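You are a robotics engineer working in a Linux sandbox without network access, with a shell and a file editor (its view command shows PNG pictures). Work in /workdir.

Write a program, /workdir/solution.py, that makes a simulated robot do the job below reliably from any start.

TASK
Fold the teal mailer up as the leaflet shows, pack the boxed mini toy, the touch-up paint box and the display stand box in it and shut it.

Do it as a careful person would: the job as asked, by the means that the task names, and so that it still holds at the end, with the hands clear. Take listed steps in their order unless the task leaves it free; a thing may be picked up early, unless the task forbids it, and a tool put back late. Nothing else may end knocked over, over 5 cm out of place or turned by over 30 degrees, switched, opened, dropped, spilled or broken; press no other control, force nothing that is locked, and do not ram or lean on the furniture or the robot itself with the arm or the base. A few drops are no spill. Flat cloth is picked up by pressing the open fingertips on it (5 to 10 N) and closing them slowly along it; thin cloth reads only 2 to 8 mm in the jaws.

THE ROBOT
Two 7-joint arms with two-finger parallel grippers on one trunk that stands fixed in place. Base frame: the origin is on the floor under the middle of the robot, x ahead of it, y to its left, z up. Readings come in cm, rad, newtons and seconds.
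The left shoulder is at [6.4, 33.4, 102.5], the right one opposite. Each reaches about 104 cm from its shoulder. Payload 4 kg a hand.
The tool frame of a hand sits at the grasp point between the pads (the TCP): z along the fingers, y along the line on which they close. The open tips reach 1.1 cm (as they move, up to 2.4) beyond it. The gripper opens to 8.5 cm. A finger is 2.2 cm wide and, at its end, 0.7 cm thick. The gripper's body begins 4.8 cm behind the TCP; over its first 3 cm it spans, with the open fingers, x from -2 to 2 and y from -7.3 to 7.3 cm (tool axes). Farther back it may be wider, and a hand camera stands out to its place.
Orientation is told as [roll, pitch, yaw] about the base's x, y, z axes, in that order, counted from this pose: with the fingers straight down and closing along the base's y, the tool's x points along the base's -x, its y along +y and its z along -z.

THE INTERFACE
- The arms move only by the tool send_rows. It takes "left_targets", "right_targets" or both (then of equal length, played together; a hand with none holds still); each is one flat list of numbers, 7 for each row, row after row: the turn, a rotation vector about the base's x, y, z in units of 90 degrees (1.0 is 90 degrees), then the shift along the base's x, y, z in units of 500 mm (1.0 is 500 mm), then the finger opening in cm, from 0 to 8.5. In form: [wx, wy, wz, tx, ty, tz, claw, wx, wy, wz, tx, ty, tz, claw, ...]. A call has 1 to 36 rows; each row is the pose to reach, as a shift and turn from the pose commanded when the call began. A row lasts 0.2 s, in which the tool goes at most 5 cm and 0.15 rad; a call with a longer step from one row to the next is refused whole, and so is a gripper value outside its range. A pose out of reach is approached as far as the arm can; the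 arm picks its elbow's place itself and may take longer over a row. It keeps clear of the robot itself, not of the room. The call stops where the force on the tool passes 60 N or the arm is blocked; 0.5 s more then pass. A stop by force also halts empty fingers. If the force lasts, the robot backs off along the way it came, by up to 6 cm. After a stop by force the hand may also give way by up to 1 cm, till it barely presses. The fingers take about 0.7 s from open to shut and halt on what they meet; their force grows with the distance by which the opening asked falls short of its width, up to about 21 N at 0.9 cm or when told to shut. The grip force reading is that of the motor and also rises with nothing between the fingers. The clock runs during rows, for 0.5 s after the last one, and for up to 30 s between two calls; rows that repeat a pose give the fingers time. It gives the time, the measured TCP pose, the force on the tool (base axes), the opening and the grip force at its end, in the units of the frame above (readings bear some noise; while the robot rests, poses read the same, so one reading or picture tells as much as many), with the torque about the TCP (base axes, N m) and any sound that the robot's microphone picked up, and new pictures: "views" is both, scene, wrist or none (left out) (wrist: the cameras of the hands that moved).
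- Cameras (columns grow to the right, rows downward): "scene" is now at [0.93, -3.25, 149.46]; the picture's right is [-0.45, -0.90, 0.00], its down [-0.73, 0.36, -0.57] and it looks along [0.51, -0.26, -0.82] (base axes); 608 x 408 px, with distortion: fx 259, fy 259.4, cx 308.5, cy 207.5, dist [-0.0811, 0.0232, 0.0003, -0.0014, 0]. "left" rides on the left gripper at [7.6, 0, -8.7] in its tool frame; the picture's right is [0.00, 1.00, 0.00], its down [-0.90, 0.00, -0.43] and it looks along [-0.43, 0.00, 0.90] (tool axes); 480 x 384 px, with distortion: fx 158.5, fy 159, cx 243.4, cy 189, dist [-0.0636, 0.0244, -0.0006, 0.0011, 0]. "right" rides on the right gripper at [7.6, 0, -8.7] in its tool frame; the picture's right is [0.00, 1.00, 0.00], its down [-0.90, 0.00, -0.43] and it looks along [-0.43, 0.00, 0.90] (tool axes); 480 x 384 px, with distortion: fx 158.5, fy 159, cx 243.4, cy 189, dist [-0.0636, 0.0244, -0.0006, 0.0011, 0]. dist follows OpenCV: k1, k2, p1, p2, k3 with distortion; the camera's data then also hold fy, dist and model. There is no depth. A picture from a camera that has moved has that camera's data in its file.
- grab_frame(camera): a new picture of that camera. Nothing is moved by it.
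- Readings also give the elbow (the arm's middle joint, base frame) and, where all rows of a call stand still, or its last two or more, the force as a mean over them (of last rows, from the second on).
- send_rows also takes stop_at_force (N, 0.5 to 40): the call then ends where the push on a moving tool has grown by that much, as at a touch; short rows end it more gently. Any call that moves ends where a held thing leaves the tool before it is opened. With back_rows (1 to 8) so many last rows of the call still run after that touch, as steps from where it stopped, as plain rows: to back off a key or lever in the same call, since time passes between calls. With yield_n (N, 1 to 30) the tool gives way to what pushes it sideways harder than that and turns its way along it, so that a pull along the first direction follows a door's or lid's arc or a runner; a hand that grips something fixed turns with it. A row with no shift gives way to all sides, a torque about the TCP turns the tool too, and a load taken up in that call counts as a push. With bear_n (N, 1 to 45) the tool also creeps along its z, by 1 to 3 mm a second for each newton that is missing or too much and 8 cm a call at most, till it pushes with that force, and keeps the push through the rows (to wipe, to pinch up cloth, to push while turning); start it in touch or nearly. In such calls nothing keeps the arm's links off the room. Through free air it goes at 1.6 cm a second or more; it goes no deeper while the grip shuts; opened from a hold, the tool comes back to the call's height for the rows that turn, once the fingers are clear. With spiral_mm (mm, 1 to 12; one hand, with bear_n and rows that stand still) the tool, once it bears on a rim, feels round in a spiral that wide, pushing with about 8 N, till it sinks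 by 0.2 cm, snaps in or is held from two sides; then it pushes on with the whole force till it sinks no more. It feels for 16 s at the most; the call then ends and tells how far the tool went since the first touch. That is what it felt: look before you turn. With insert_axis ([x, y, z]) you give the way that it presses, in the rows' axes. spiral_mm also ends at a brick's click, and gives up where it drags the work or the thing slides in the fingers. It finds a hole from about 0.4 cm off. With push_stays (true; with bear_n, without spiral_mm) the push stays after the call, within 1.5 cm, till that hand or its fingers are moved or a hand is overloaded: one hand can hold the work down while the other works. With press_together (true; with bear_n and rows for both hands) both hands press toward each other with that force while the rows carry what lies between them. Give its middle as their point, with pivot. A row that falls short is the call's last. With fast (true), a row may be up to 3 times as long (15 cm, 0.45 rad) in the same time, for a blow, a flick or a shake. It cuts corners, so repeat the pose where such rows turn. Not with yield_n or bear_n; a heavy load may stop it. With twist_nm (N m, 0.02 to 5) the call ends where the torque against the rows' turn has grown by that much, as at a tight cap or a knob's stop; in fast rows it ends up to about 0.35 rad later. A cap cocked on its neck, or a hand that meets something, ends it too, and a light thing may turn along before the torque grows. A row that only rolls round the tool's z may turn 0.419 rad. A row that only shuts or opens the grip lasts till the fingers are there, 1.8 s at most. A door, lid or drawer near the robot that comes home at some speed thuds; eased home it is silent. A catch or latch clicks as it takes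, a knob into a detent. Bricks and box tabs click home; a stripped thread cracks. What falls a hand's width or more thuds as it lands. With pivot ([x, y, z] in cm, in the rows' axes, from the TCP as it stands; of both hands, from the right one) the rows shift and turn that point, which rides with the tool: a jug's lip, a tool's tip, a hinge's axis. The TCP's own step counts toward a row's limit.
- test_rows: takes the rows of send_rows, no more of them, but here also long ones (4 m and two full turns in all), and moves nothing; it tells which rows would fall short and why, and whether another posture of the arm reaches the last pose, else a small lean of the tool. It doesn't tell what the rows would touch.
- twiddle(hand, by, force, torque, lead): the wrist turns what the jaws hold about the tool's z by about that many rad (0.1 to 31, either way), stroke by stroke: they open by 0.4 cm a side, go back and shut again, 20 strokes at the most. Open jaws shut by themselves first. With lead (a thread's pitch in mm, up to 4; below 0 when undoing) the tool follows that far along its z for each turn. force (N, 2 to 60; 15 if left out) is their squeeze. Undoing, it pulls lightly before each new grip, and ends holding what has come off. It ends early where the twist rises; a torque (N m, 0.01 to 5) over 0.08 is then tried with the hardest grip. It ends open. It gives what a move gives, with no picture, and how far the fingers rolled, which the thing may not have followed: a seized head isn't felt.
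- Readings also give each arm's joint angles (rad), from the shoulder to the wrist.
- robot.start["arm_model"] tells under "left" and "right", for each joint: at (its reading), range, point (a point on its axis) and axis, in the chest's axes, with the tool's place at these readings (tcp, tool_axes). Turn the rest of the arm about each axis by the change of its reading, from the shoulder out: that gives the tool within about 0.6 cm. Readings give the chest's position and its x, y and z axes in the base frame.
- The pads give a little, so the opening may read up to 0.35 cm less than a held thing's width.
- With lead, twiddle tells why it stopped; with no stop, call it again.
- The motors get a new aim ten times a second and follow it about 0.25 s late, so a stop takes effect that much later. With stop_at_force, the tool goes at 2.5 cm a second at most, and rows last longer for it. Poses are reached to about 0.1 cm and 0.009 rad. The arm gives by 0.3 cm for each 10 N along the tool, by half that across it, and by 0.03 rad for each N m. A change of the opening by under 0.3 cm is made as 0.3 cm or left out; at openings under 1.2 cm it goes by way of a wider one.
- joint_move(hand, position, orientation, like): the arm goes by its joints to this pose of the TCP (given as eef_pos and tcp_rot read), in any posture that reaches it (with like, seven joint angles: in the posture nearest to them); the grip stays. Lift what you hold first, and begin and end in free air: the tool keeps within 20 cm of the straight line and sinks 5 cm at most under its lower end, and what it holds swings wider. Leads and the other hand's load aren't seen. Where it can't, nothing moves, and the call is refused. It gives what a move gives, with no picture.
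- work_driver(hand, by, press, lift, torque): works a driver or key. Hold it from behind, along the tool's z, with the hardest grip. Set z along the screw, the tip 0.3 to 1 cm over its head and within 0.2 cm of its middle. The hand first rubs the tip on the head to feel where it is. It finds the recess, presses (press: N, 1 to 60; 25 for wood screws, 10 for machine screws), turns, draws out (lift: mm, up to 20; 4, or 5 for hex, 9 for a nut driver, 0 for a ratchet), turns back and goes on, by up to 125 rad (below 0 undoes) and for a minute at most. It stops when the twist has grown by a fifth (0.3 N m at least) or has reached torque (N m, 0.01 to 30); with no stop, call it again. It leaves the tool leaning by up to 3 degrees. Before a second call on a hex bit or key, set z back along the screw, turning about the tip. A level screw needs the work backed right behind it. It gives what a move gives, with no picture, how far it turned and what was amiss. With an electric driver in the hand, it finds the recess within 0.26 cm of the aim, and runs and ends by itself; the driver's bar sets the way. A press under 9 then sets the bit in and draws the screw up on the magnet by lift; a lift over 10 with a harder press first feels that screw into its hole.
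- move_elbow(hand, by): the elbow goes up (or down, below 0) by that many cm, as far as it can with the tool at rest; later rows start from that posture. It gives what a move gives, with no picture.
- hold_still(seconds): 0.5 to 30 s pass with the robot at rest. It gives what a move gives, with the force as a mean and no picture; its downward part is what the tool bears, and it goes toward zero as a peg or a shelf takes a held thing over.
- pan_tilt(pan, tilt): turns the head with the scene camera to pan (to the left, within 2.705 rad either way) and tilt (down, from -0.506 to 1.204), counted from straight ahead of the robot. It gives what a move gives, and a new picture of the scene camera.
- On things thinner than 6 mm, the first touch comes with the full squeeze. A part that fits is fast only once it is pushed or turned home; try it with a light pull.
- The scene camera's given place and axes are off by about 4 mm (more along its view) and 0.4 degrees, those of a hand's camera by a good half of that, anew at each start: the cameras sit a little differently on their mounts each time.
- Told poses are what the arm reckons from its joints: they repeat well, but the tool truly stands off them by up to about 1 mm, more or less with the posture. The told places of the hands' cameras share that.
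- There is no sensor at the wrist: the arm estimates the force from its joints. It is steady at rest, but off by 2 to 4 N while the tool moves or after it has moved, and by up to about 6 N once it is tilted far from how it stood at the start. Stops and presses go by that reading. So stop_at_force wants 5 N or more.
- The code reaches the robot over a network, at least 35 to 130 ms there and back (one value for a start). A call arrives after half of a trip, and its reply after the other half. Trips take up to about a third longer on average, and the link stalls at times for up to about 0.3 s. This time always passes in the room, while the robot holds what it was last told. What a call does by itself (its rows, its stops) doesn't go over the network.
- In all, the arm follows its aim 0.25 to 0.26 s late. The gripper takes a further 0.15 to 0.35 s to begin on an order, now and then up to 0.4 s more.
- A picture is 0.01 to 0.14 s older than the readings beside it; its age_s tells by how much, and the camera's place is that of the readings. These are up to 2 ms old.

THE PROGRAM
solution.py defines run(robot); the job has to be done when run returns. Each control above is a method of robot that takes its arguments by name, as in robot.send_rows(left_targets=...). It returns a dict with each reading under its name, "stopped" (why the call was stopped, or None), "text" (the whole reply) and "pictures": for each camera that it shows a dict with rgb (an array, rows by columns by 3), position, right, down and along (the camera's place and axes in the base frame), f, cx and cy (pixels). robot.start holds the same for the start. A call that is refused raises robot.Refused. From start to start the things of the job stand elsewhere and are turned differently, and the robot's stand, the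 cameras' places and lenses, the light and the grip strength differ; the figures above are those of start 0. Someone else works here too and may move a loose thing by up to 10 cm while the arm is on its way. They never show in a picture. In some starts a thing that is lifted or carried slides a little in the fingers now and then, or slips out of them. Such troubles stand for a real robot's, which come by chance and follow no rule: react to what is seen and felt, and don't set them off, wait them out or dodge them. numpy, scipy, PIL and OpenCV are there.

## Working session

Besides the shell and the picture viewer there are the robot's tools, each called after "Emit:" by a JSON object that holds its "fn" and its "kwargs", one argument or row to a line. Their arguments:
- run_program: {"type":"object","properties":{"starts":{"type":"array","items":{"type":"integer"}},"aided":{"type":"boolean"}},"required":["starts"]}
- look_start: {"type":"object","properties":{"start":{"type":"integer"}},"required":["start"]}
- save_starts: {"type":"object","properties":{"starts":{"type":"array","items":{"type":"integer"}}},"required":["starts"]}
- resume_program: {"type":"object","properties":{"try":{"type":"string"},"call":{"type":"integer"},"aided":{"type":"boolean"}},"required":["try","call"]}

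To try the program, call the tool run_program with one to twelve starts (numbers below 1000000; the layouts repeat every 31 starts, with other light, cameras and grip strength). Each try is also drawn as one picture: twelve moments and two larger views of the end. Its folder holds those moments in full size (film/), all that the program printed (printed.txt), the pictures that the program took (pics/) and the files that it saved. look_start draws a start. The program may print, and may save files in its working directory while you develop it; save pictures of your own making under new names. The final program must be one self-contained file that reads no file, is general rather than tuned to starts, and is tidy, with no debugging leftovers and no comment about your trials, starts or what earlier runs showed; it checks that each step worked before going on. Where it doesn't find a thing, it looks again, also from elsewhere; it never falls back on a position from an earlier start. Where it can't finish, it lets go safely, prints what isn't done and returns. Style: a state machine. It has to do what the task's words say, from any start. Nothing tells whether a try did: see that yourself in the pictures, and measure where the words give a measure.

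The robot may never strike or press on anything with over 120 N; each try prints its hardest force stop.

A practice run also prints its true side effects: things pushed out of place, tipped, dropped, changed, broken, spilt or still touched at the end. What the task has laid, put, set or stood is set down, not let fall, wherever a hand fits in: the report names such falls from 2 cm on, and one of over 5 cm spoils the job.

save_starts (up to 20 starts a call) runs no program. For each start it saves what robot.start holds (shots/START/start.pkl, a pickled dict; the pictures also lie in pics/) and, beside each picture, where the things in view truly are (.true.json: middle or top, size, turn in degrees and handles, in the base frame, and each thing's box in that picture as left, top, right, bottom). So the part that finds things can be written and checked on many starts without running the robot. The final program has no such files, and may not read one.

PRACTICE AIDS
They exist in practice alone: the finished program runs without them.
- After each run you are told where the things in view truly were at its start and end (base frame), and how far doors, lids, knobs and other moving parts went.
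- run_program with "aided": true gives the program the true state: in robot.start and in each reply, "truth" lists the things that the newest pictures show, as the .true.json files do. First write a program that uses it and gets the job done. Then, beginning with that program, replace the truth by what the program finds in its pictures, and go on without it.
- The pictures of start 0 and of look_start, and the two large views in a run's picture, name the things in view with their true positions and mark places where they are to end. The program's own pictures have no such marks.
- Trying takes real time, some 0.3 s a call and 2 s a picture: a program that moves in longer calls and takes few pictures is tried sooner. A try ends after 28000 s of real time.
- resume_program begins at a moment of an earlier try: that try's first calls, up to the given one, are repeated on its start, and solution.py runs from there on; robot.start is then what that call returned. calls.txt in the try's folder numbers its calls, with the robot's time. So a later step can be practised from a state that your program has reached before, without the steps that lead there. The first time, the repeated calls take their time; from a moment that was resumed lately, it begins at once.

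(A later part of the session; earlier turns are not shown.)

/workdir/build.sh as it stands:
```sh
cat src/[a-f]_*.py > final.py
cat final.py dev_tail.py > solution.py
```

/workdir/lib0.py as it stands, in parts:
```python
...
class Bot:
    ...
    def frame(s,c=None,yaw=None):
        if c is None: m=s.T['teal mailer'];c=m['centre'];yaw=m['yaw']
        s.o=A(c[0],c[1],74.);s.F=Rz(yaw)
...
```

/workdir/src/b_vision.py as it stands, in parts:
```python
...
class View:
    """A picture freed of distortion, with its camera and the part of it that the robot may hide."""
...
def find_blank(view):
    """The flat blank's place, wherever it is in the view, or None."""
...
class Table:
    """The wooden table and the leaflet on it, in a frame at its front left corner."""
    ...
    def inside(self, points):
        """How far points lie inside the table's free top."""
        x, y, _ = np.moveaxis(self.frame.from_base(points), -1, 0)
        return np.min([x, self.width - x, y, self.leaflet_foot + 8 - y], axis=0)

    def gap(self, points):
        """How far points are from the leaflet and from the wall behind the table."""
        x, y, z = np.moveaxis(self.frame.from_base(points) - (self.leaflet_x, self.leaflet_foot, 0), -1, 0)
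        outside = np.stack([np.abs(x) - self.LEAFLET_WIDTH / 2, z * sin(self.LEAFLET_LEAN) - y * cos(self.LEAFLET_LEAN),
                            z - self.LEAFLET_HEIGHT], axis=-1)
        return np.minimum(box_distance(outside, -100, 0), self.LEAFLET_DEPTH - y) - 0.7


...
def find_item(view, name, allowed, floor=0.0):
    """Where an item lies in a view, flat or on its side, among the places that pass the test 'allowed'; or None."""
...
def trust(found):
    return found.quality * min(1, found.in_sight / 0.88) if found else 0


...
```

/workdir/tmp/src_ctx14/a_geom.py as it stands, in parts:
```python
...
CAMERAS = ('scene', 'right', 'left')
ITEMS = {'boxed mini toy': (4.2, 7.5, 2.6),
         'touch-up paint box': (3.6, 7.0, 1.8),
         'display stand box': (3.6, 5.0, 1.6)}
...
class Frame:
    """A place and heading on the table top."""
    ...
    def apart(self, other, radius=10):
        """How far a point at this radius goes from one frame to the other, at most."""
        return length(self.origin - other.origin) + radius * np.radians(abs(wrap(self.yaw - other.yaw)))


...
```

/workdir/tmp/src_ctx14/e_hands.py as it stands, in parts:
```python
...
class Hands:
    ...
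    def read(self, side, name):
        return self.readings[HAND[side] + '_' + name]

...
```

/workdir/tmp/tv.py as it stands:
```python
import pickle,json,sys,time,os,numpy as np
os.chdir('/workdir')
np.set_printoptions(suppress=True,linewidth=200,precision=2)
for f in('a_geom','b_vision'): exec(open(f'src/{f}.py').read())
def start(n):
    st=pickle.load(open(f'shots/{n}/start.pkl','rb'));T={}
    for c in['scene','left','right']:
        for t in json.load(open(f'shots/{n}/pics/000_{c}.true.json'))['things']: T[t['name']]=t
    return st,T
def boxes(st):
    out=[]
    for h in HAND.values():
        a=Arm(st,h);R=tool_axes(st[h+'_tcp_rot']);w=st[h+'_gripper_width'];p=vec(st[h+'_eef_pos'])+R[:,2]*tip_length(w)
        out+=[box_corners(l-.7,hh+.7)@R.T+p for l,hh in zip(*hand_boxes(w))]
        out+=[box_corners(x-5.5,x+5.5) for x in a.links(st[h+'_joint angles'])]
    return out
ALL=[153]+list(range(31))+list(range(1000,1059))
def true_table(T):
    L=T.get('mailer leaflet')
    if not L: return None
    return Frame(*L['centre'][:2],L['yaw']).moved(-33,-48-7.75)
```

View /workdir/v.png

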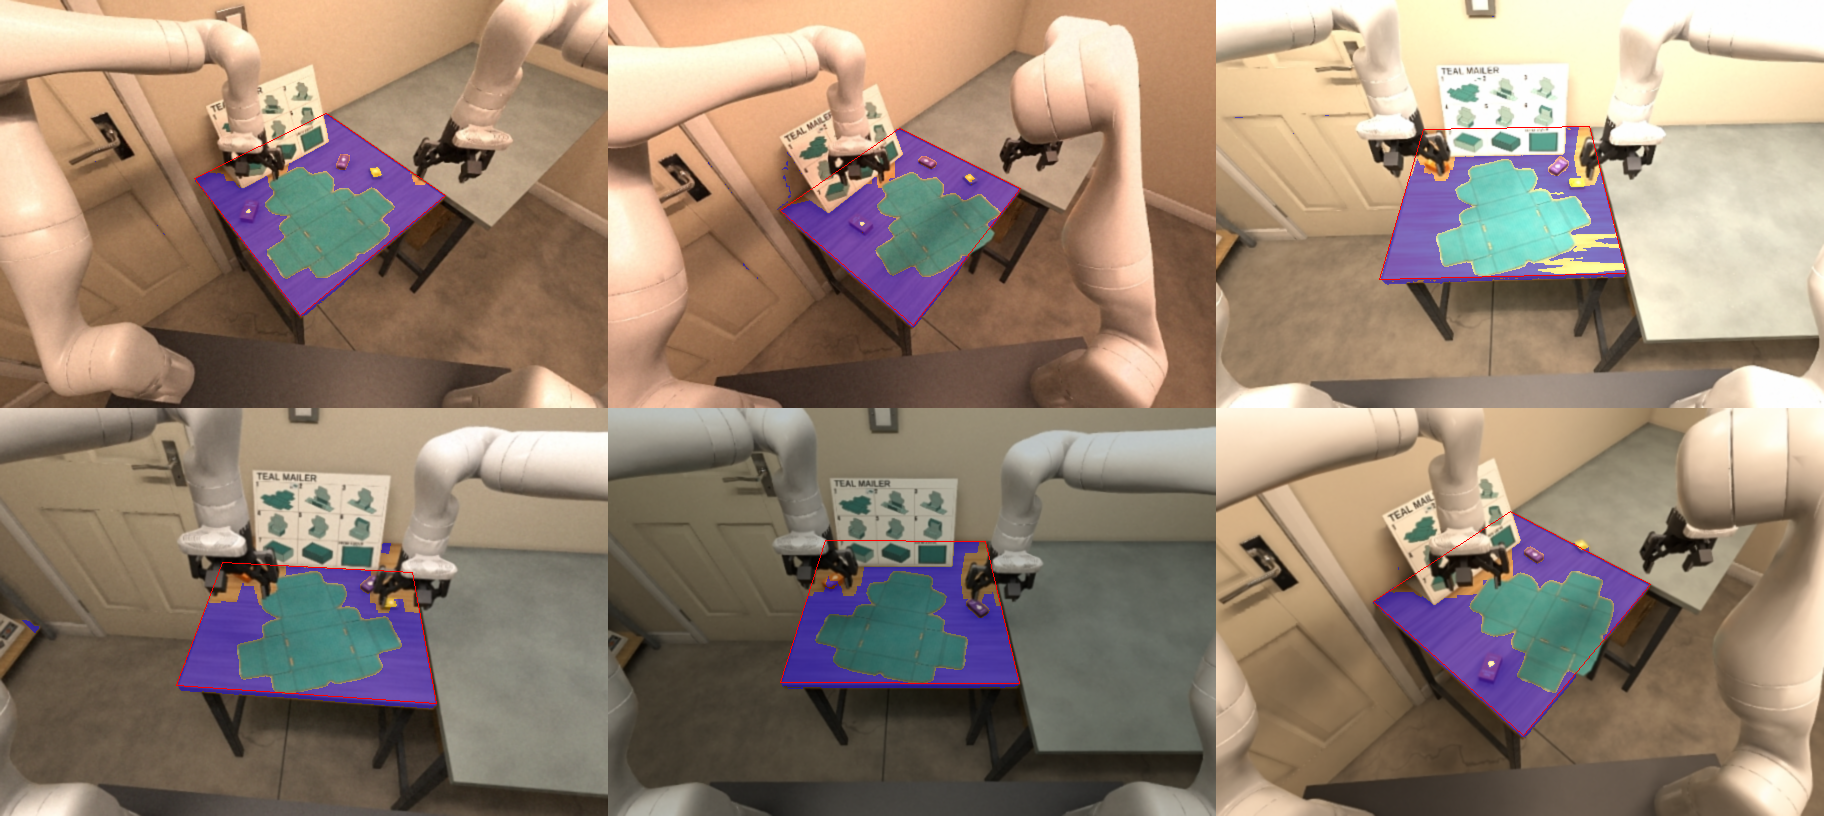

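```bash
cd /workdir && cat > tmp/tv3.py <<'E'
exec(open('/workdir/tmp/tv.py').read())
for n in ALL[int(sys.argv[1])::2]:
    st,T=start(n);m=T['teal mailer'];tr=Frame(*m['centre'][:2],m['yaw']);o=f'{n:4d}'
    V=[View(st['pictures'][c],boxes(st),c) for c in CAMERAS]
    f=find_blank(V[0])
    o+=' none' if f is None else ' dM%.1f'%f.apart(tr,0)
    tb=Table(V[0],tr);o+=' %.0fx%.0f L%.0f@%.0f'%(tb.width,tb.depth,tb.leaflet_x,tb.leaflet_foot)
    for k in ITEMS:
        t=T.get(k);o+=' |'
        for v in V:
            r=find_item(v,k,lambda p:tb.inside(p)>-25 and tb.gap(p)>0)
            if r is None: o+='     -    ';continue
            e=np.hypot(r.frame.x-t['centre'][0],r.frame.y-t['centre'][1]) if t else 99
            o+=' %4.1f%s%.2f'%(e,'!' if e>2 and trust(r)>0.79 else '/',trust(r))
    print(o,flush=True)
E
(OMP_NUM_THREADS=1 python3 tmp/tv3.py 0 > tmp/o0.txt & OMP_NUM_THREADS=1 python3 tmp/tv3.py 1 > tmp/o1.txt; wait); sort -n tmp/o0.txt tmp/o1.txt
```

```text
   0 dM0.2 66x65 L31@48 |  0.8/0.90  0.6/0.99  0.3/0.95 |  0.5/0.93  0.8/0.92     -     |  0.3/0.95  0.8/0.91     -    
   1 dM0.4 66x64 L36@49 |  0.5/0.96  0.8/0.98  0.4/0.95 |  0.9/0.99  1.6/0.98  1.2/0.70 |  1.1/0.96  1.0/0.94     -    
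   2 dM0.3 65x64 L31@49 |  0.5/0.96  0.5/0.99  0.4/0.98 |  0.8/0.85  1.3/0.95  0.8/0.58 |  0.7/0.94  1.8/0.97     -    
   3 dM0.6 67x65 L33@49 |  0.2/0.98  0.7/0.82  0.1/0.96 |  1.2/0.97  0.4/1.00     -     |  1.5/0.97  0.3/0.98  0.7/0.76
   4 dM0.4 65x64 L33@49 |  0.3/0.97  0.6/0.97 16.5!0.99 |  0.7/0.93  0.6/0.98     -     |  0.2/0.96  0.4/0.90  0.7/0.75
   5 dM0.2 66x64 L34@49 |  0.1/0.97  0.9/0.85 37.4/0.57 |  0.6/0.91  0.8/0.92     -     |  0.4/0.95  0.4/0.95 36.0!0.90
   6 dM0.6 66x65 L43@49 |  0.6/0.94  1.7/0.84  0.6/0.88 |  1.9/0.97  0.3/0.95     -     |  1.2/0.94  0.4/0.95     -    
   7 dM1.5 66x64 L33@49 |  1.4/0.97  0.6/0.96  0.1/0.97 |  3.3/0.66  0.3/0.96  1.4/0.96 |  2.3!0.94  0.4/0.66  1.1/0.97
   8 dM0.1 66x62 L33@48 |  0.1/0.96  0.7/0.98  0.3/0.96 |  0.2/0.93  0.4/0.98     -     |  0.4/0.97  0.6/0.97  0.5/0.90
   9 dM0.8 66x63 L33@49 |  0.7/0.96  0.6/0.98  0.0/0.96 |  1.2/0.98  2.4/0.55  3.3/0.28 |  1.5/0.97  0.2/0.97  0.5/0.91
  10 dM0.5 67x64 L30@49 |  1.0/0.98  0.5/0.98  0.3/0.98 |  0.4/0.98  0.6/0.98  0.2/0.96 |  1.3/0.96  0.4/0.98  0.4/0.97
  11 dM1.0 67x63 L32@49 |  0.8/0.98  0.3/0.98  1.8/0.91 |  1.7/0.96  0.5/0.97  1.0/0.95 |  1.5/0.97  0.3/0.98  3.0!0.84
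  12 dM0.8 67x63 L33@49 |  0.6/0.98  3.4/0.28  0.6/0.80 |  1.0/0.97  1.1/0.60  0.5/0.96 |  2.0/0.91     -      0.4/0.93
  13 dM1.1 66x63 L30@49 |  1.3/0.98  0.3/0.97  0.2/0.98 |  1.1/0.94  0.5/0.90     -     |  1.2/0.93  0.7/0.94     -    
  14 dM0.2 66x63 L33@48 |  0.2/0.97  0.2/0.98  0.2/0.92 |  0.9/0.98  0.7/0.92  0.9/0.99 |  0.5/0.98  1.0/0.99     -    
  15 dM0.7 66x65 L39@49 |  0.8/0.95  0.5/0.96 18.8/0.73 |  0.9/0.97  0.4/0.96     -     |  0.9/0.97  0.5/0.96  1.7/0.89
  16 dM0.5 66x65 L35@49 |  0.6/0.98  0.3/0.99  1.0/0.93 |  0.9/0.98  0.8/0.98  2.5/0.34 |  1.0/0.98  0.8/0.99     -    
  17 dM0.3 66x64 L40@48 |  0.3/0.95  0.9/0.99  0.2/0.94 |  0.4/0.95  0.6/0.97  1.0/0.97 |  0.8/0.98  0.3/0.99  0.5/0.96
  18 dM0.5 66x64 L33@49 |  0.2/0.98  1.1/0.79  1.6/0.74 |  1.4/0.98  2.8/0.76  0.5/0.94 |  0.9/0.98  0.8/0.92     -    
  19 dM0.5 65x59 L32@48 |  0.7/0.95  0.3/0.96  0.3/0.96 |  0.4/0.93     -      1.0/1.00 |  0.5/0.97  1.0/0.67  0.4/0.98
  20 dM0.7 66x63 L35@48 |  2.2!0.84  0.4/0.96  0.8/0.94 |  0.7/0.96  0.5/0.98  0.5/0.72 |  0.5/0.94  0.5/0.99  1.8/0.93
  21 dM0.3 66x63 L33@48 |  1.7/0.51  1.9/0.98  1.6/0.88 |  0.5/0.96  0.3/0.98     -     |  0.4/0.97  0.2/0.97  0.3/0.90
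  22 dM1.1 67x63 L33@49 |  1.1/0.99  0.3/0.98  0.4/0.89 |  1.4/0.97     -      2.7/0.38 |  1.7/0.93  0.4/0.96  0.9/0.58
  23 dM0.6 66x63 L31@49 |  0.5/0.98  0.4/0.98  0.1/0.97 |  1.4/0.99  0.2/0.99  1.0/0.98 |  0.9/0.99  0.6/0.97  1.4/0.81
  24 dM0.9 65x64 L31@49 |  1.0/0.97  0.6/0.91     -     |  1.2/0.98  0.7/0.95     -     |  1.0/0.98  0.7/0.64     -    
  25 dM0.6 65x64 L33@48 |  0.6/0.98  0.3/0.98  0.2/0.96 |  1.0/0.90  0.5/0.99  1.0/0.56 |  0.7/0.98  0.9/1.00  1.3/0.96
  26 dM0.5 66x64 L33@49 |  0.1/0.96  1.0/0.96  1.7/0.65 |  0.8/0.98     -      1.4/0.99 |  0.3/0.97 27.9/0.67 51.3!0.81
  27 dM0.5 67x64 L29@49 |  0.3/0.99  0.2/0.99  0.1/0.98 |  1.4/0.97  0.5/0.98  1.7/0.45 |  1.5/0.72  0.8/0.98  2.7/0.77
  28 dM1.0 67x63 L33@49 |  0.8/0.96  0.5/0.94  0.1/0.94 |  2.3!0.99  0.3/0.94  1.2/0.98 |  1.7/1.00  0.6/0.98  0.8/0.90
  29 dM0.3 65x64 L32@49 |  0.4/0.96  0.3/0.92  0.5/0.95 |  0.3/0.94  2.3/0.74     -     |  0.3/0.97  0.6/0.92  0.3/0.81
  30 dM0.4 66x64 L30@49 |  0.4/0.98  0.8/0.95  0.3/0.97 |  0.3/0.94  0.7/0.96  0.6/0.83 |  0.5/0.97  0.4/0.78     -    
 153 dM0.4 66x64 L32@49 |  0.3/0.97     -      0.2/0.96 |  0.8/0.92  1.4/0.78     -     |  0.4/0.96     -      0.7/0.80
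1000 dM0.7 66x63 L33@48 |  0.7/0.96  0.9/0.98  0.1/0.94 |  1.0/0.92  0.9/0.95     -     |  1.1/0.95  1.1/0.93  1.1/0.46
1001 dM0.1 66x65 L33@49 |  0.2/0.97  0.9/0.86  0.4/0.86 |  0.9/0.97  1.2/0.65  1.4/0.99 |  0.5/0.97  0.6/0.95  1.8/0.80
1002 dM0.5 66x64 L30@48 |  0.7/0.96  1.3/0.95  0.8/0.98 |  0.7/0.99  0.6/0.99  0.2/0.97 |     -      1.2/0.99  0.3/0.89
1003 dM0.5 65x63 L32@49 |  0.4/0.97  1.4/0.72  2.5!0.87 |  0.7/0.97  1.0/0.97     -     |  0.5/0.99  0.9/0.97  2.4!0.81
1004 dM0.9 65x62 L33@48 |  1.0/0.97  0.3/0.85  1.1/0.74 |  1.0/0.97  0.7/0.99  1.1/0.96 |  1.1/0.98  1.1/0.97  1.8/0.92
1005 dM1.3 66x63 L30@49 |  1.2/0.97  0.3/0.97  0.5/0.97 |  1.4/0.94  1.1/0.95     -     |  1.7/0.94  0.6/0.91     -    
1006 dM1.0 67x65 L33@49 |  1.3/0.97  0.6/0.98  0.4/0.83 |  2.4!0.99  1.0/0.95  1.9/0.36 |  1.9/0.97  1.2/0.99  0.7/0.79
1007 dM0.4 66x65 L39@49 |  0.5/0.92  0.7/0.98  0.3/0.92 |  0.7/0.98  0.4/0.96     -     |  0.7/0.97  0.6/0.98  1.0/0.87
1008 dM0.3 65x58 L35@48 |  0.6/0.98  0.4/0.98  0.5/0.96 |  0.4/0.98  0.2/0.95     -     |  0.2/0.96  0.1/0.99     -    
1009 dM0.6 66x64 L40@48 |  0.2/0.96     -      0.2/0.90 |  0.9/0.96     -      0.6/0.94 |  1.3/0.98  1.3/0.89 56.7/0.67
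1010 dM0.7 66x64 L33@49 |  0.4/0.97  0.7/0.94  0.4/0.95 |  1.1/0.96  0.1/0.96     -     |  1.0/0.97  0.0/0.96  0.6/0.76
1011 dM0.5 65x57 L32@49 |  0.5/0.98  2.3/0.62  0.2/0.97 |  1.1/0.89     -      0.8/0.80 |  0.8/0.96  1.7/0.38  0.3/0.96
1012 dM0.6 65x63 L35@47 |  2.1!0.88  0.4/0.98  0.6/0.97 |  1.1/0.96  0.5/0.98  0.4/0.98 |  0.6/0.95  0.6/0.96  1.1/0.97
1013 dM0.3 66x64 L33@49 | 54.4/0.73  1.6/0.98  0.6/0.97 |  0.4/0.98  0.4/0.97  0.5/0.95 |  1.0/0.95  0.2/0.94  1.3/0.99
1014 dM0.6 65x63 L33@48 |  0.8/0.97  1.0/0.80  0.7/0.92 |  0.4/0.99     -      1.0/0.88 |  0.6/0.97  0.8/0.97  0.5/0.91
1015 dM1.1 66x64 L31@49 |  1.2/0.97  1.2/0.98  0.2/0.98 |  1.8/0.98  0.5/0.98  2.0/0.68 |  1.3/0.97  0.9/0.97  1.1/0.86
1016 dM0.3 66x64 L31@49 |  5.0/0.45  0.3/0.85  0.5/0.97 |  0.4/0.96  1.8/0.90  0.7/0.99 |  0.5/0.97  1.3/0.83 28.4/0.24
1017 dM0.1 65x64 L33@48 |  0.5/0.98  1.2/0.98  0.5/0.97 |  0.6/0.89  0.1/0.96     -     |  0.3/0.98  0.1/1.00     -    
1018 dM0.8 65x64 L32@48 |  0.6/0.96  1.8/0.86  0.3/0.91 |  1.1/0.98  0.1/0.90  1.5/1.00 |  1.2/0.98  7.7/0.76  1.2/0.21
1019 dM0.5 65x63 L28@49 |  0.7/0.98  0.5/0.98  0.2/0.96 |  1.0/0.97  0.7/0.96  1.5/0.74 |  0.7/0.97  1.1/0.98  1.2/0.78
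1020 dM0.4 66x61 L33@48 |  0.2/0.93  0.7/0.80  0.4/0.93 |  1.0/0.98  1.6/0.95  1.5/0.53 |  0.5/0.98  1.1/0.84  0.2/0.82
1021 dM0.7 65x63 L32@48 |  0.3/0.95  0.9/0.91  0.3/0.97 |  0.4/0.93  0.1/0.95     -     |  0.7/0.95 17.1/0.55  0.7/0.84
1022 dM0.4 65x63 L29@48 |  0.8/0.98     -      0.1/0.98 |  0.4/0.95  0.4/0.99  1.0/0.87 |  0.4/0.98     -         -    
1023 dM0.8 65x64 L31@48 |  0.7/0.93  0.1/0.99  0.2/0.95 |  1.1/0.96  0.2/0.96     -     |  1.2/0.95  0.7/0.96  1.1/0.83
1024 dM0.6 66x61 L36@49 |  0.6/0.97  0.2/0.99  0.3/0.95 |  1.7/0.98  0.2/0.98     -     |  1.3/0.98  0.2/0.94     -    
1025 dM0.4 66x64 L31@49 |  0.6/0.98  1.3/0.83  0.4/0.96 |  0.3/0.92  0.2/0.95  1.7/0.84 |  0.5/0.93  0.3/0.97     -    
1026 dM0.6 65x63 L32@48 |  0.7/0.98  0.9/0.84  0.8/0.83 |  0.9/0.95  2.4/0.49  2.2/0.30 |  0.9/0.97  0.3/0.98  1.0/0.83
1027 dM0.9 66x64 L32@48 |  1.2/0.96  0.5/0.97  0.6/0.94 |  1.3/0.93  0.5/0.96     -     |  1.3/0.99  0.4/0.91  0.3/1.00
1028 dM0.8 66x65 L34@50 |  0.9/0.97  0.1/0.97  0.3/0.97 |  1.2/0.94  0.1/0.96  0.6/0.65 |  1.2/0.97  0.4/0.96     -    
1029 dM1.3 66x65 L43@49 |  1.0/0.93  2.6!0.86  0.6/0.96 |  3.0!0.98  1.8/0.93     -     |  2.4!0.95  1.1/0.95     -    
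1030 dM0.1 65x64 L33@48 |  0.1/0.98  0.8/0.96  0.3/0.98 |  0.3/0.92  0.5/0.93  2.1!0.84 |  0.1/0.95  1.0/0.82  1.8/0.98
1031 dM0.5 66x62 L33@49 |  0.5/0.96  0.2/0.99  0.4/0.96 |  1.0/0.96  0.6/0.96     -     |  1.1/0.97  0.6/1.00  0.9/0.94
1032 dM0.6 66x65 L33@49 |  0.5/0.97  0.6/0.99  0.3/0.89 |  1.4/0.97  0.3/0.97  1.2/0.90 |  1.3/0.92  0.3/0.95  1.3/0.84
1033 dM0.7 66x63 L30@48 |  3.0/0.68  1.1/1.00  1.0/0.98 |  0.6/0.97  0.2/0.96  0.4/0.97 |  0.6/0.96  0.2/1.00  0.6/0.86
1034 dM0.7 66x64 L32@49 |  0.7/0.92  3.3/0.53  4.0/0.35 |  1.6/0.77  0.6/0.72  0.6/0.97 |  1.0/0.96  0.6/0.99  0.4/0.78
1035 dM0.4 65x64 L32@48 |  0.9/0.98  0.4/0.99  2.5/0.53 |  0.9/0.96  0.2/0.98  4.0!0.97 |  1.3/0.96  0.3/0.96  2.2!0.93
1036 dM1.0 66x64 L30@49 |  0.9/0.98  0.4/0.97  0.0/0.97 |  1.5/0.95  0.2/1.00  1.0/0.97 |  1.4/0.93  0.6/0.94     -    
1037 dM0.5 66x64 L33@49 |  0.5/0.98  1.9/0.89  0.3/0.77 |  0.3/0.98  0.4/0.99     -     |  0.5/0.96  0.3/0.98  1.5/0.75
1038 dM0.2 66x64 L40@49 |  0.6/0.93  0.8/0.99  0.3/0.93 |  0.2/0.96  0.2/0.97  2.7/0.25 |  0.3/0.96  0.5/0.97  2.0/0.28
1039 dM1.1 67x65 L36@49 |  1.1/0.96  0.7/0.96  0.3/0.98 |  2.0!0.95  0.6/0.95     -     |  1.9/0.98  0.6/0.98     -    
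1040 dM0.9 66x64 L40@48 |  1.0/0.95  0.9/0.99  0.5/0.95 |  1.4/0.92     -         -     |  1.5/0.96  1.0/0.84     -    
1041 dM0.4 66x64 L32@49 |  0.5/0.97  1.8/0.82  0.4/0.96 |  0.9/0.98  0.8/0.97  0.7/0.95 |  0.4/0.98  0.8/0.99     -    
1042 dM0.7 65x55 L33@49 |  1.0/0.95  1.0/0.71  0.8/0.95 |  0.9/0.93     -      0.8/0.96 |  1.1/0.95 41.5/0.49  1.1/0.96
1043 dM0.7 66x65 L35@49 |  0.8/0.98  0.9/0.99  0.8/0.95 |  0.7/0.92  0.3/0.95  0.6/0.94 |  1.0/0.94  0.4/0.97  0.1/0.96
1044 dM0.1 66x48 L33@48 |  0.9/0.50  1.4/0.69  0.3/0.98 |  0.3/0.82  0.8/0.98     -     |  1.2/0.77  0.4/0.97  0.8/0.95
1045 dM0.5 66x64 L33@48 |  0.1/0.98  0.8/0.93  0.5/0.97 |  1.0/0.94  0.8/0.98  0.2/0.99 |  0.8/0.94  0.1/0.96  0.1/0.92
1046 dM0.6 66x63 L31@50 |  1.1/0.83  1.2/0.85  1.4/0.80 |  1.0/0.96  1.3/0.57  1.9/0.66 |  0.7/0.98  0.3/0.94  1.2/0.85
1047 dM0.3 66x64 L31@49 |  0.4/0.98 61.3/0.57  2.0/0.69 |  0.5/0.98  0.1/0.94     -     |  0.4/0.98 28.1!0.86     -    
1048 dM1.6 67x64 L33@49 |  1.4/0.99     -      0.1/0.96 |  2.5!0.96  0.4/0.99  1.4/0.46 |  2.5!0.98     -      1.0/0.88
1049 dM0.7 66x64 L32@48 |  0.3/0.96  2.3!0.98  0.6/0.94 |  0.1/0.98     -      0.4/0.98 |  0.5/0.97  0.2/0.96     -    
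1050 dM0.3 66x63 L29@49 |  0.1/0.98  0.8/0.81  0.6/0.98 |  0.4/0.96  0.6/0.97  1.1/0.69 |  0.4/0.78  0.4/0.97  0.8/0.76
1051 dM0.1 66x63 L33@48 |  0.3/0.98  0.1/0.94  0.2/0.92 |  0.8/0.98  0.5/0.97  1.3/0.35 |  0.4/0.99  0.6/0.98  1.3/0.92
1052 dM0.1 66x65 L32@49 |  0.4/0.97  1.5/0.82  0.2/0.93 |  1.1/0.93  1.2/0.84     -     |  0.5/0.97  0.8/0.94  1.5/0.84
1053 dM0.3 66x64 L29@49 |  0.1/0.98  0.7/0.83  0.3/0.97 |  0.1/0.91  0.4/0.97  0.9/0.78 |  0.2/0.96  1.4/0.60  1.8/0.23
1054 dM0.2 66x64 L31@48 |  0.5/0.95  0.3/0.99  1.2/0.84 |  0.2/0.97  0.4/0.97     -     |  0.3/0.92  0.8/0.99     -    
1055 dM0.6 66x64 L36@49 |  0.4/0.98  0.5/0.99  0.3/0.96 |  1.1/0.97     -      0.6/0.96 |  0.7/0.95  0.9/0.88  0.2/0.75
1056 dM0.6 65x62 L31@49 |  0.7/0.98  1.0/0.98  0.1/0.96 |  0.7/0.96  0.6/0.95  1.9/0.24 |  0.8/0.94  0.6/0.96  1.9/0.88
1057 dM0.2 65x63 L32@48 |  0.4/0.98  1.5/0.78  0.2/0.92 |  0.4/0.96  0.8/0.92     -     |  0.2/0.98  0.1/0.99  1.9/0.96
1058 dM0.7 65x64 L33@48 |  0.3/0.96  1.0/0.95  0.5/0.89 |  1.2/0.95  0.3/0.98     -     |  1.0/0.97  0.3/0.94  0.6/0.85
```

```bash
cd /workdir; ls runs/073_start170 runs/073_start170/film; cat runs/073_start170/printed.txt | head -30; wc -l runs/073_start170/calls.txt; ls runs/073_start170/pics | grep scene.png | tr '\n' ' '; tail -150 runs/073_start170/calls.txt | cut -c1-150 | head -80
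```

```text
runs/073_start170:
calls.txt
film
film.png
pics
printed.txt
solution.py

runs/073_start170/film:
00_0s.png
01_68s.png
02_153s.png
03_255s.png
04_374s.png
05_460s.png
06_591s.png
07_722s.png
08_807s.png
09_894s.png
10_1066s.png
11_1189s.png
Not done: pack, lid place, wings, flap, shut, press home
564 runs/073_start170/calls.txt
000_scene.png 001_scene.png 009_scene.png 036_scene.png 063_scene.png 069_scene.png 076_scene.png 085_scene.png 091_scene.png 111_scene.png 116_scene.png 129_scene.png 136_scene.png 146_scene.png 150_scene.png 165_scene.png 169_scene.png 188_scene.png 192_scene.png 214_scene.png 218_scene.png 232_scene.png 258_scene.png 262_scene.png 285_scene.png 288_scene.png 310_scene.png 332_scene.png 354_scene.png 376_scene.png 398_scene.png 420_scene.png 442_scene.png 463_scene.png 484_scene.png 505_scene.png 526_scene.png 547_scene.png 568_scene.png 589_scene.png 415 885.0 s send_rows
416 886.8 s send_rows
417 888.2 s send_rows
418 894.3 s send_rows
419 894.5 s grab_frame
420 894.6 s grab_frame
421 894.8 s grab_frame
422 904.7 s send_rows
423 904.8 s grab_frame
424 909.0 s send_rows
425 910.6 s send_rows
426 912.2 s send_rows
427 913.9 s send_rows
428 915.5 s send_rows
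429 917.1 s send_rows
430 918.8 s send_rows
431 920.6 s send_rows
432 921.8 s hold_still
433 923.4 s send_rows
434 924.7 s send_rows
435 926.4 s send_rows
436 928.1 s send_rows
437 929.9 s send_rows
438 931.3 s send_rows
439 937.4 s send_rows
440 937.7 s grab_frame
441 937.9 s grab_frame
442 938.0 s grab_frame
443 947.2 s send_rows
444 947.4 s grab_frame
445 951.9 s send_rows
446 953.5 s send_rows
447 955.2 s send_rows
448 956.9 s send_rows
449 958.5 s send_rows
450 960.2 s send_rows
451 961.8 s send_rows
452 963.4 s send_rows
453 964.5 s hold_still
454 966.0 s send_rows
455 967.3 s send_rows
456 969.1 s send_rows
457 970.7 s send_rows
458 972.5 s send_rows
459 974.1 s send_rows
460 980.2 s send_rows
461 980.3 s grab_frame
462 980.5 s grab_frame
463 980.7 s grab_frame
464 989.8 s send_rows
465 989.9 s grab_frame
466 995.1 s send_rows
467 996.7 s send_rows
468 998.4 s send_rows
469 1000.0 s send_rows
470 1001.6 s send_rows
471 1003.3 s send_rows
472 1004.9 s send_rows
473 1006.6 s send_rows
474 1007.7 s hold_still
475 1009.1 s send_rows
476 1010.4 s send_rows
477 1012.1 s send_rows
478 1014.0 s send_rows
479 1015.8 s send_rows
480 1017.2 s send_rows
481 1023.6 s send_rows
482 1023.7 s grab_frame
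483 1023.9 s grab_frame
484 1024.0 s grab_frame
485 1033.5 s send_rows
486 1033.7 s grab_frame
487 1037.8 s send_rows
488 1039.5 s send_rows
489 1041.1 s send_rows
490 1042.8 s send_rows
491 1044.4 s send_rows
492 1046.0 s send_rows
493 1047.7 s send_rows
494 1049.3 s send_rows
```

```bash
cd /workdir && cat mock2.py; cat mall.sh; cat res.py; cat dev_tail.py
```

```text
# offline kinematic run of the job with ideal vision/physics:  python3 mock2.py 0 1 2 ...
import sys,pickle,json,time,glob,numpy as np
np.set_printoptions(suppress=True,linewidth=200,precision=1)
for f in sorted(glob.glob('src/[a-f]_*.py')): exec(compile(open(f).read(),f,'exec'))
def start(n):
    st=pickle.load(open(f'shots/{n}/start.pkl','rb'));T={}
    for c in['scene','left','right']:
        for t in json.load(open(f'shots/{n}/pics/000_{c}.true.json'))['things']: T[t['name']]=t
    return st,T
quiet=print
class Robot:
    class Refused(Exception): pass
    def __init__(s,n):
        s.start,s.T=start(n);s.s=dict(s.start,text='');s.arm={h:Arm(s.start,h) for h in HAND.values()};s.n=0;s.rows=0;s.warn={}
        s.cmd={h:(vec(s.start[h+'_eef_pos']),tool_axes(s.start[h+'_tcp_rot'])) for h in s.arm}
    def hand(s,h):
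        p,R=s.cmd[h];w=min(8.5,s.s[h+'_gripper_width']);return Pose(p+R[:,2]*tip_length(w),R,w)
    def tell(s,kind,val):
        import traceback
        who='>'.join(x.name for x in traceback.extract_stack()[:-2] if x.name not in('run','<module>','go','move','main','grip') and x.filename!='mockjob.py')[:60]
        k=(who,kind);s.warn[k]=min(s.warn.get(k,99),val)
    def send_rows(s,**k):
        s.n+=1;c0=dict(s.cmd);rows={h:vec(k[h+'_targets']).reshape(-1,7) for h in s.arm if h+'_targets' in k}
        import traceback
        free=any(x.name in('travel','make_way') for x in traceback.extract_stack());job=s.job
        sc=job.scenery(getattr(job,'picking',None)) if free and job.frame else None
        for h,r in rows.items():
            d=np.diff(np.vstack([np.zeros(7),r]),axis=0)
            if length(d[:,3:6]).max()*50>5: s.tell('STEP',0)
        for i in range(len(next(iter(rows.values())))):
            s.rows+=1
            for h,r in rows.items():
                p,R=c0[h];x=r[i];s.cmd[h]=p+x[3:6]*50,Rotation.from_rotvec(x[:3]*np.pi/2).as_matrix()@R;s.s[h+'_gripper_width']=x[6]
                q,e=s.arm[h].inverse(s.hand(h),s.s[h+'_joint angles']);s.s[h+'_joint angles']=q
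                s.s[h+'_elbow']=s.arm[h].forward(q)[2][3];s.s[h+'_eef_pos']=s.cmd[h][0];s.s[h+'_tcp_rot']=Rotation.from_matrix(s.cmd[h][1]@READING_AXES).as_euler('xyz')
                if e>6e-3: s.tell(h[0]+' ik',-e*30)
                for j in(0,2,4,6):
                    if abs(q[j])>3.03: s.tell(h[0]+f' j{j+1}',3.05-abs(q[j]))
                if job.table:
                    g=job.table.gap(hand_points(s.hand(h))).min()
                    if g<.5: s.tell(h[0]+' leaflet',g)
                    g=job.table.gap(s.arm[h].links(q)).min()-5.5
                    if g<.5: s.tell(h[0]+' arm-leaflet',g)
                if job.frame:
                    if i==0: card=job.card()
                    g=length(s.arm[h].links(q,14)[:,None]-card[card[:,2]>85]).min(initial=99)-5.5
                    if g<.5: s.tell(h[0]+' arm-card',g)
                if sc is not None:
                    g=hand_gap(s.hand(h),sc)
                    if g<.15: s.tell(h[0]+' scenery',g)
            l,r=s.hand('left'),s.hand('right');a,b=(s.arm[h].links(s.s[h+'_joint angles']) for h in('left','right'))
            g=min(hand_gap(l,hand_points(r).reshape(-1,3)),hand_gap(l,b)-5.5,hand_gap(r,a)-5.5,length(a[:,None]-b).min()-11)
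            if g<1: s.tell('hands',g)
        return dict(s.s)
    def test_rows(s,**k):
        (h,r),=k.items();h=h[:-8];r=vec(r).reshape(-1,7);assert len(r)<=36;q=s.s[h+'_joint angles'];p,R=s.cmd[h];bad=0
        for x in r:
            Rr=Rotation.from_rotvec(x[:3]*np.pi/2).as_matrix()@R;q,e=s.arm[h].inverse(Pose(p+x[3:6]*50+Rr[:,2]*tip_length(x[6]),Rr,x[6]),q);bad|=np.abs(q).max()>3.08
        if bad: s.job.note.append('R'+h[0]+':'+s.job.state)
        return {'text':'fall short'*int(bad)}
    def __getattr__(s,n): return lambda **k: dict(s.s)
class MHands(Hands):
    def unwind(s,side,pose,like=EASY_POSTURE):
        h=HAND[side];s.robot.job.note.append('U'+h[0]+(str(like) if like is not EASY_POSTURE else ''));s.readings[h+'_joint angles']=s.robot.s[h+'_joint angles']=s.arms[side].inverse(s.robot.hand(h),s.arms[side].inverse(s.robot.hand(h),like,like)[0],like)[0]
    def force(s,side): return vec(0,0,5 if s.robot.job.state=='shut' and s.robot.job.tries['shut']>1 else 20)
    def grip(s,side,w):
        Hands.grip(s,side,w);return w+.9 if w>1 else .3+.4*(s.sent[side].p[2]<76.5)
    def read(s,side,name):
        return 2 if name=='gripper_force' else Hands.read(s,side,name)
    def clasp(s,side,w):
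        s.grip(side,w-.1);return True
exec(compile(open('mockjob.py').read(),'mockjob.py','exec'))
def main(n):
    r=Robot(n);j=r.job=MJob(r);j.hands=MHands(r);t0=time.time();j.note=[]
    j.run();print(n,f'calls {r.n} rows {r.rows} cpu {time.time()-t0:.0f}s',*j.note)
    for kind in sorted({k[1] for k in r.warn}):
        w=sorted((v,k[0]) for k,v in r.warn.items() if k[1]==kind);print('     ',kind,'; '.join('%s %.1f'%(b,a) for a,b in w[:2]),f'+{len(w)-2}'*(len(w)>2))
    return j
if __name__=='__main__':
    for n in sys.argv[1:]: main(int(n))
export OMP_NUM_THREADS=1 OPENBLAS_NUM_THREADS=1
echo $@ | tr ' ' '\n' | xargs -P2 -I{} sh -c 'python3 mock2.py {} > tmp/m_{} 2>&1'
for n in $@; do grep -v "^The mailer" tmp/m_$n | uniq | cut -c1-330; done
# python3 res.py RUN CALL [STOP_STATE|x:FILE] : builds solution.py for resume;  python3 res.py - [STOP] plain dev build
import sys,glob,pickle,base64,os
os.system('sh build.sh');s=open('solution.py').read();h=''
if sys.argv[1]!='-':
    d=(glob.glob(f'runs/{sys.argv[1]}')+glob.glob(f'runs/{sys.argv[1]}_*'))[0];c=pickle.load(open(glob.glob(d+'/**/ckpt.pkl',recursive=True)[0],'rb'));n=int(sys.argv[2]);m=c[max(k for k in c if k<=n)]
    h=f"RESUME={base64.b64encode(pickle.dumps(m))!r}\nAT_CALL={n}\n";print(d,m['n'],m['job']['state']);rest=sys.argv[3:]
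else: rest=sys.argv[2:]
for a in rest:
    h+=open(a[2:]).read()+'\n' if a.startswith('x:') else f'STOP_AT={a!r}\n'
open('solution.py','w').write(s.replace('#HOOK',h))


# ================================================================ DEVELOPMENT ONLY
import base64, pickle, time, traceback
RESUME = None
STOP_AT = None
#HOOK
LOG = open('log.txt', 'w')
def log(*a):
    print(*a, file=LOG, flush=True)
def f1(v, n=1):
    return '[' + ' '.join(f'{x:.{n}f}' for x in np.ravel(v)) + ']'
TRUE = {'front': 'front wall', 'back': 'back wall', 'lid': 'lid', 'flap': 'lid flap'}
for _s in SIDES:
    for _a, _b in (('front ear', 'front ear'), ('back ear', 'back ear'), ('outer', 'outer wall'), ('top', 'wall top'), ('inner', 'inner wall'), ('wing', 'lid wing')):
        TRUE[_a, _s] = HAND[_s] + ' ' + _b
def short(k):
    return k if isinstance(k, str) else ''.join(w[0] for w in k[0].split()) + 'RL'[k[1] < 0]
JOINTS = []
class Spy:
    def __init__(s, robot, n):
        s._r, s.start, s.Refused, s.n, s.truth, s.job, s.t = robot, robot.start, robot.Refused, n, {}, None, 0
        s.see(robot.start)
    def see(s, r):
        s.t = r.get('time_s', s.t)
        for t in r.get('truth') or []:
            s.truth[t['name']] = dict(t, n=s.n)
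    def __getattr__(s, name):
        f = getattr(s._r, name)
        def call(**k):
            who = '>'.join(x.name for x in traceback.extract_stack()[:-1] if x.name not in ('run', '<module>', 'wrapped', 'go', 'move') and x.filename == traceback.extract_stack()[-1].filename)
            try:
                r = f(**k)
            except s.Refused as e:
                log('   REFUSED', who, e); raise
            if name == 'test_rows':
                s.n += 1
                if 'fall short' in r['text']: log('?? ', s.n, who, r['text'][:170])
                return r
            s.n += 1; s.see(r)
            if name != 'grab_frame':
                o = f'  {s.n} {who}'
                for h in HAND.values():
                    if h + '_targets' in k or name != 'send_rows':
                        R = tool_axes(r[h + '_tcp_rot']); w = r[h + '_gripper_width']; p = vec(r[h + '_eef_pos']) + R[:, 2] * tip_length(w)
                        fr = s.job.frame if s.job and s.job.frame else Frame(0, 0, 0)
                        o += f" {h[0]}{len(k.get(h + '_targets', [])) // 7} p{f1(fr.from_base(p))} F{f1(vec(r[h + '_contact_force']) @ fr.R, 0)} w{w:.2f}" + (f" g{r[h + '_gripper_force']}" if w > 3 and r[h + '_gripper_force'] > .25 else "")
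                        q = vec(r[h + '_joint angles'])
                        JOINTS.append((s.n, h, q))
                        if s.job and s.job.table and s.job.table.gap(vec(r[h + '_elbow'])) < 12: o += ' ELBOW%.0f' % s.job.table.gap(vec(r[h + '_elbow']))
                        if (np.abs(q) > (2.9, 2.1, 2.9, 2.45, 2.9, 1.95, 2.9)).any(): o += ' Q' + f1(q)
                log(o, *([r['stopped']] if r['stopped'] else []), *[l for l in r['text'].splitlines() if l.startswith('heard')])
            return r
        return call
def report(job, spy):
    if not job.frame: return ''
    o = f'M({job.frame.x:.1f} {job.frame.y:.1f} {job.frame.yaw:.0f})'
    m = spy.truth.get('teal mailer')
    if m and m['n'] > spy.n - 6:
        o += f" err{f1((vec(job.frame.x, job.frame.y, 0) - (*m['centre'][:2], 0)) @ job.frame.R[:, :2])} {wrap(job.frame.yaw - m['yaw']):.1f}" + (f" tilt{m['tilt']}" if m['tilt'] else '')
    for k, name in TRUE.items():
        t = spy.truth.get('teal mailer ' + name) or (spy.truth.get('teal mailer tuck flap') if k == 'flap' else None)
        est = job.angles.get(k, 0); tr = t['now'] if t and t['n'] > spy.n - 6 else None
        if k in job.loose or (tr is not None and abs(tr - est) > 9):
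            o += f' {short(k)}={est:.0f}' + (f'/{tr:.0f}' if tr is not None else '')
    for k, it in job.items.items():
        t = spy.truth.get(k)
        if t and t['n'] > spy.n - 6 and job.state in ('survey', 'clear the way', 'pack'):
            o += f" {k.split()[-2]}{f1(it.frame.origin[:2] - t['centre'][:2])}{wrap(2 * (it.frame.yaw - t['yaw'])) / 2:.0f}"
    for k in job.packed:
        t = spy.truth.get(k)
        if t and m and job.state in ('pack', 'lid place'):
            o += f" {k.split()[-2]}@{f1(Frame(*m['centre'][:2], m['yaw']).from_base(t['centre']))}{wrap(2 * (t['yaw'] - m['yaw'])) / 2:.0f}"
    return o
def freeze(x):
    if isinstance(x, Frame): return ('#F', x.x, x.y, x.yaw)
    if isinstance(x, Table): return ('#T', freeze(x.__dict__))
    if isinstance(x, Pose): return ('#P', [freeze(v) for v in x])
    if isinstance(x, Found): return ('#I', [freeze(v) for v in x])
    if isinstance(x, Counter): return ('#C', dict(x))
    if isinstance(x, dict): return {k: freeze(v) for k, v in x.items()}
    if isinstance(x, list): return [freeze(v) for v in x]
    if isinstance(x, tuple): return tuple(freeze(v) for v in x)
    return x
def thaw(x):
    if isinstance(x, tuple) and x and isinstance(x[0], str) and x[0].startswith('#'):
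        if x[0] == '#F': return Frame(*x[1:])
        if x[0] == '#C': return Counter(x[1])
        if x[0] == '#T':
            t = Table.__new__(Table); t.__dict__ = thaw(x[1]); return t
        return {'#P': Pose, '#I': Found}[x[0]](*thaw(x[1]))
    if isinstance(x, dict): return {k: thaw(v) for k, v in x.items()}
    if isinstance(x, list): return [thaw(v) for v in x]
    if isinstance(x, tuple): return tuple(thaw(v) for v in x)
    return x
def tr(job, spy, tag='', keys=(), s=None):
    n = spy.n; get = lambda k: spy.truth.get('teal mailer ' + TRUE[k]) or spy.truth.get('teal mailer tuck flap' * (k == 'flap')) or {'n': -1}
    for c in CAMERAS:
        spy.grab_frame(camera=c)
        if all(get(k)['n'] > n for k in keys): break
    g = lambda k: get(k)['now'] if get(k)['n'] > n else np.nan
    m = spy.truth['teal mailer']; fr = Frame(*m['centre'][:2], m['yaw'])
    o = f'{tag:8s} {spy.n} d{f1(job.frame.from_base(fr.origin)[:2])}{wrap(fr.yaw - job.frame.yaw):.1f} ' + ' '.join(f'{short(k)}={g(k):.1f}' for k in keys)
    if m['tilt']: o += f" tilt{m['tilt']}"
    if s:
        a = np.cumsum([g((k, s)) for k in SHUT_SIDE]); tip = vec(9.3, .125) + sum(l * vec(cos(x), sin(x)) for l, x in zip((6.35, .65, 6.22), a))
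        h = job.hands; o += f" tip{f1(tip, 2)} F{f1(h.force(s) @ job.frame.R, 0)} w{h.read(s, 'gripper_width'):.2f} clicks{h.clicks}"
    print(o); log(o)
class Halt(BaseException): pass
def run(robot):
    memory = pickle.loads(base64.b64decode(RESUME)) if RESUME else None
    spy = Spy(robot, memory['n'] if memory else 0)
    if memory: spy.start = memory['start']
    job = spy.job = Job(spy); first = {k: v for k, v in spy.start.items() if k not in ('pictures', 'truth')}; saved = {}; t0 = time.time()
    if memory:
        job.__dict__.update(thaw(memory['job'])); job.tries[job.state] -= 1
        job.hands.sent, job.hands.readings, job.hands.clicks = thaw(memory['sent']), memory['readings'], memory['clicks']
        job.planner = Planner(job.hands.arms, job.table)
    if 'experiment' in globals():
        spy.n = AT_CALL; job.hands.readings = dict(robot.start)
        job.hands.sent = {s: job.hands.measured(s, (lambda w: 0 if w < 1.1 else min(w, 8.5))(job.hands.read(s, 'gripper_width'))) for s in SIDES}
        try: experiment(job, spy)
        except Exception: print(traceback.format_exc()[-700:])
        if not globals().get('GO_ON'): return
    if memory and job.state == 'ears': job.look()
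    trail = []
    def wrapper(name, f):
        def wrapped():
            saved[spy.n] = saved.get(spy.n) or dict(n=spy.n, start=first, sent=freeze(job.hands.sent), clicks=job.hands.clicks,
                readings={k: v for k, v in job.hands.readings.items() if k not in ('pictures', 'truth')},
                job=freeze({k: v for k, v in job.__dict__.items() if k not in ('robot', 'hands', 'states', 'planner', 'seen')}))
            pickle.dump(saved, open('ckpt.pkl', 'wb'))
            if name == STOP_AT: raise Halt
            n = spy.n
            try:
                return f()
            except Exception as e:
                log('!!', name, spy.n, repr(e)); raise
            finally:
                if spy.n > n:
                    log(f'== {name} {n}-{spy.n} t{spy.t:.0f}', report(job, spy)); trail.append(f'{name[:6]}{n}')
        return wrapped
    job.states = {k: wrapper(k, f) for k, f in job.states.items()}
    try:
        job.run()
    except Halt:
        pass
    except Exception:
        print(traceback.format_exc()[-700:]); log(traceback.format_exc())
    pickle.dump(JOINTS, open('joints.pkl', 'wb'))
    log('real %.0f s' % (time.time() - t0))
```

```bash
cd /workdir && cat mockjob.py; python3 - <<'E'
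import numpy as np
from PIL import Image
ims=[np.array(Image.open(f'/workdir/runs/073_start170/pics/{n}_scene.png').convert('RGB')) for n in ('009','085','288','310','332','589')]
Image.fromarray(np.vstack([np.hstack(ims[i:i+3]) for i in (0,3)])).save('/workdir/v.png')
E
```

```text
class MJob(Job):
    def view(s,camera='scene'): return None
    def survey(s):
        m=s.robot.T['teal mailer'];s.frame=Frame(*m['centre'][:2],m['yaw']);pic=s.robot.start['pictures']['scene']
        V=[View(s.robot.start['pictures'][c],s.hands.solids(),c) for c in CAMERAS];tune_cameras(V,s.frame)
        s.table=Table(V[0],s.frame);s.planner=Planner(s.hands.arms,s.table)
        s.true={k:Found(Frame(*s.robot.T[k]['centre'][:2],s.robot.T[k]['yaw']),ITEMS[k],1,1) for k in ITEMS};s.first=dict(s.true),s.frame;s.places=[]
        s.look();s.find_items(None);return 'clear the way'
    def look(s):
        if s.angles.get('rocked'): s.settle()
        s.stand_by()
    def check_unmoved(s): pass
    def is_packed(s,name,v): return name in s.packed
    def find_items(s,v,needed=0): s.items={k:f for k,f in s.true.items() if k not in s.packed}
    def pick(s,name,grasp):
        global find_item,fit_top
        fit_top=lambda v,f:f
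        find_item=lambda *a,**k:s.true[name]
        s.picking=name;Job.pick(s,name,grasp);s.picking=None
    def park(s,name,*a):
        ok=Job.park(s,name,*a);s.note.append(('park ' if ok else 'NOPARK ')+name.split()[-2]+('*' if s.state=='pack' else ''))
        if ok: s.true[name]=s.items[name]
        return ok
    def fetch(s,name):
        global find_item,fit_top
        fit_top=lambda v,f:f
        find_item=lambda *a,**k:s.true[name]
        it=s.true[name];f=s.planner.fetching(it,s.scenery(name));s.picking=name;ok=Job.fetch(s,name);s.picking=None
        if ok: s.true[name]=it._replace(frame=f[1]);s.note.append('fetch %s %s'%(name.split()[-2],(f[1].origin-it.frame.origin)[:2].round()))
        elif s.state=='pack': s.tries['pack']=99
        return ok
    def ears(s):
        global ear_angles
        ear_angles=lambda v,f,a:{e:a.get(e,0) for e in product(('front ear','back ear'),SIDES)};return Job.ears(s)
    def roll(s,side):
        Job.roll(s,side)
    def lock(s,side):
        s.hands.clicks+=2;Job.lock(s,side)
    def front_wall(s):
        s.edge=s.frame;s.er=max(s.planner.room_for(front_work,x,s.frame.origin,s.frame.yaw)[0] for x in SIDES);r=Job.front_wall(s)
        if r: s.note.append('edge(%.0f %.0f %.0f)r%.1f'%(s.frame.x,s.frame.y,s.frame.yaw,s.er))
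        return r
    def carry_mailer(s,p):
        for k,c in s.outlines_of_items().items():
            if footprint_gap(way_between(s.frame,p),LOW_PARTS if not s.locked else BOX_PARTS,c).min()<0: s.note.append('HIT '+k.split()[-2])
        s.places.append(p);s.note.append(s.state[:4]+'(%.0f %.0f %.0f)r%.1f/%.1f'%(p.x,p.y,p.yaw,s.planner.room_at(WALL_STEPS,p),s.planner.room_at(LID_STEPS,p)));Job.carry_mailer(s,p)
```

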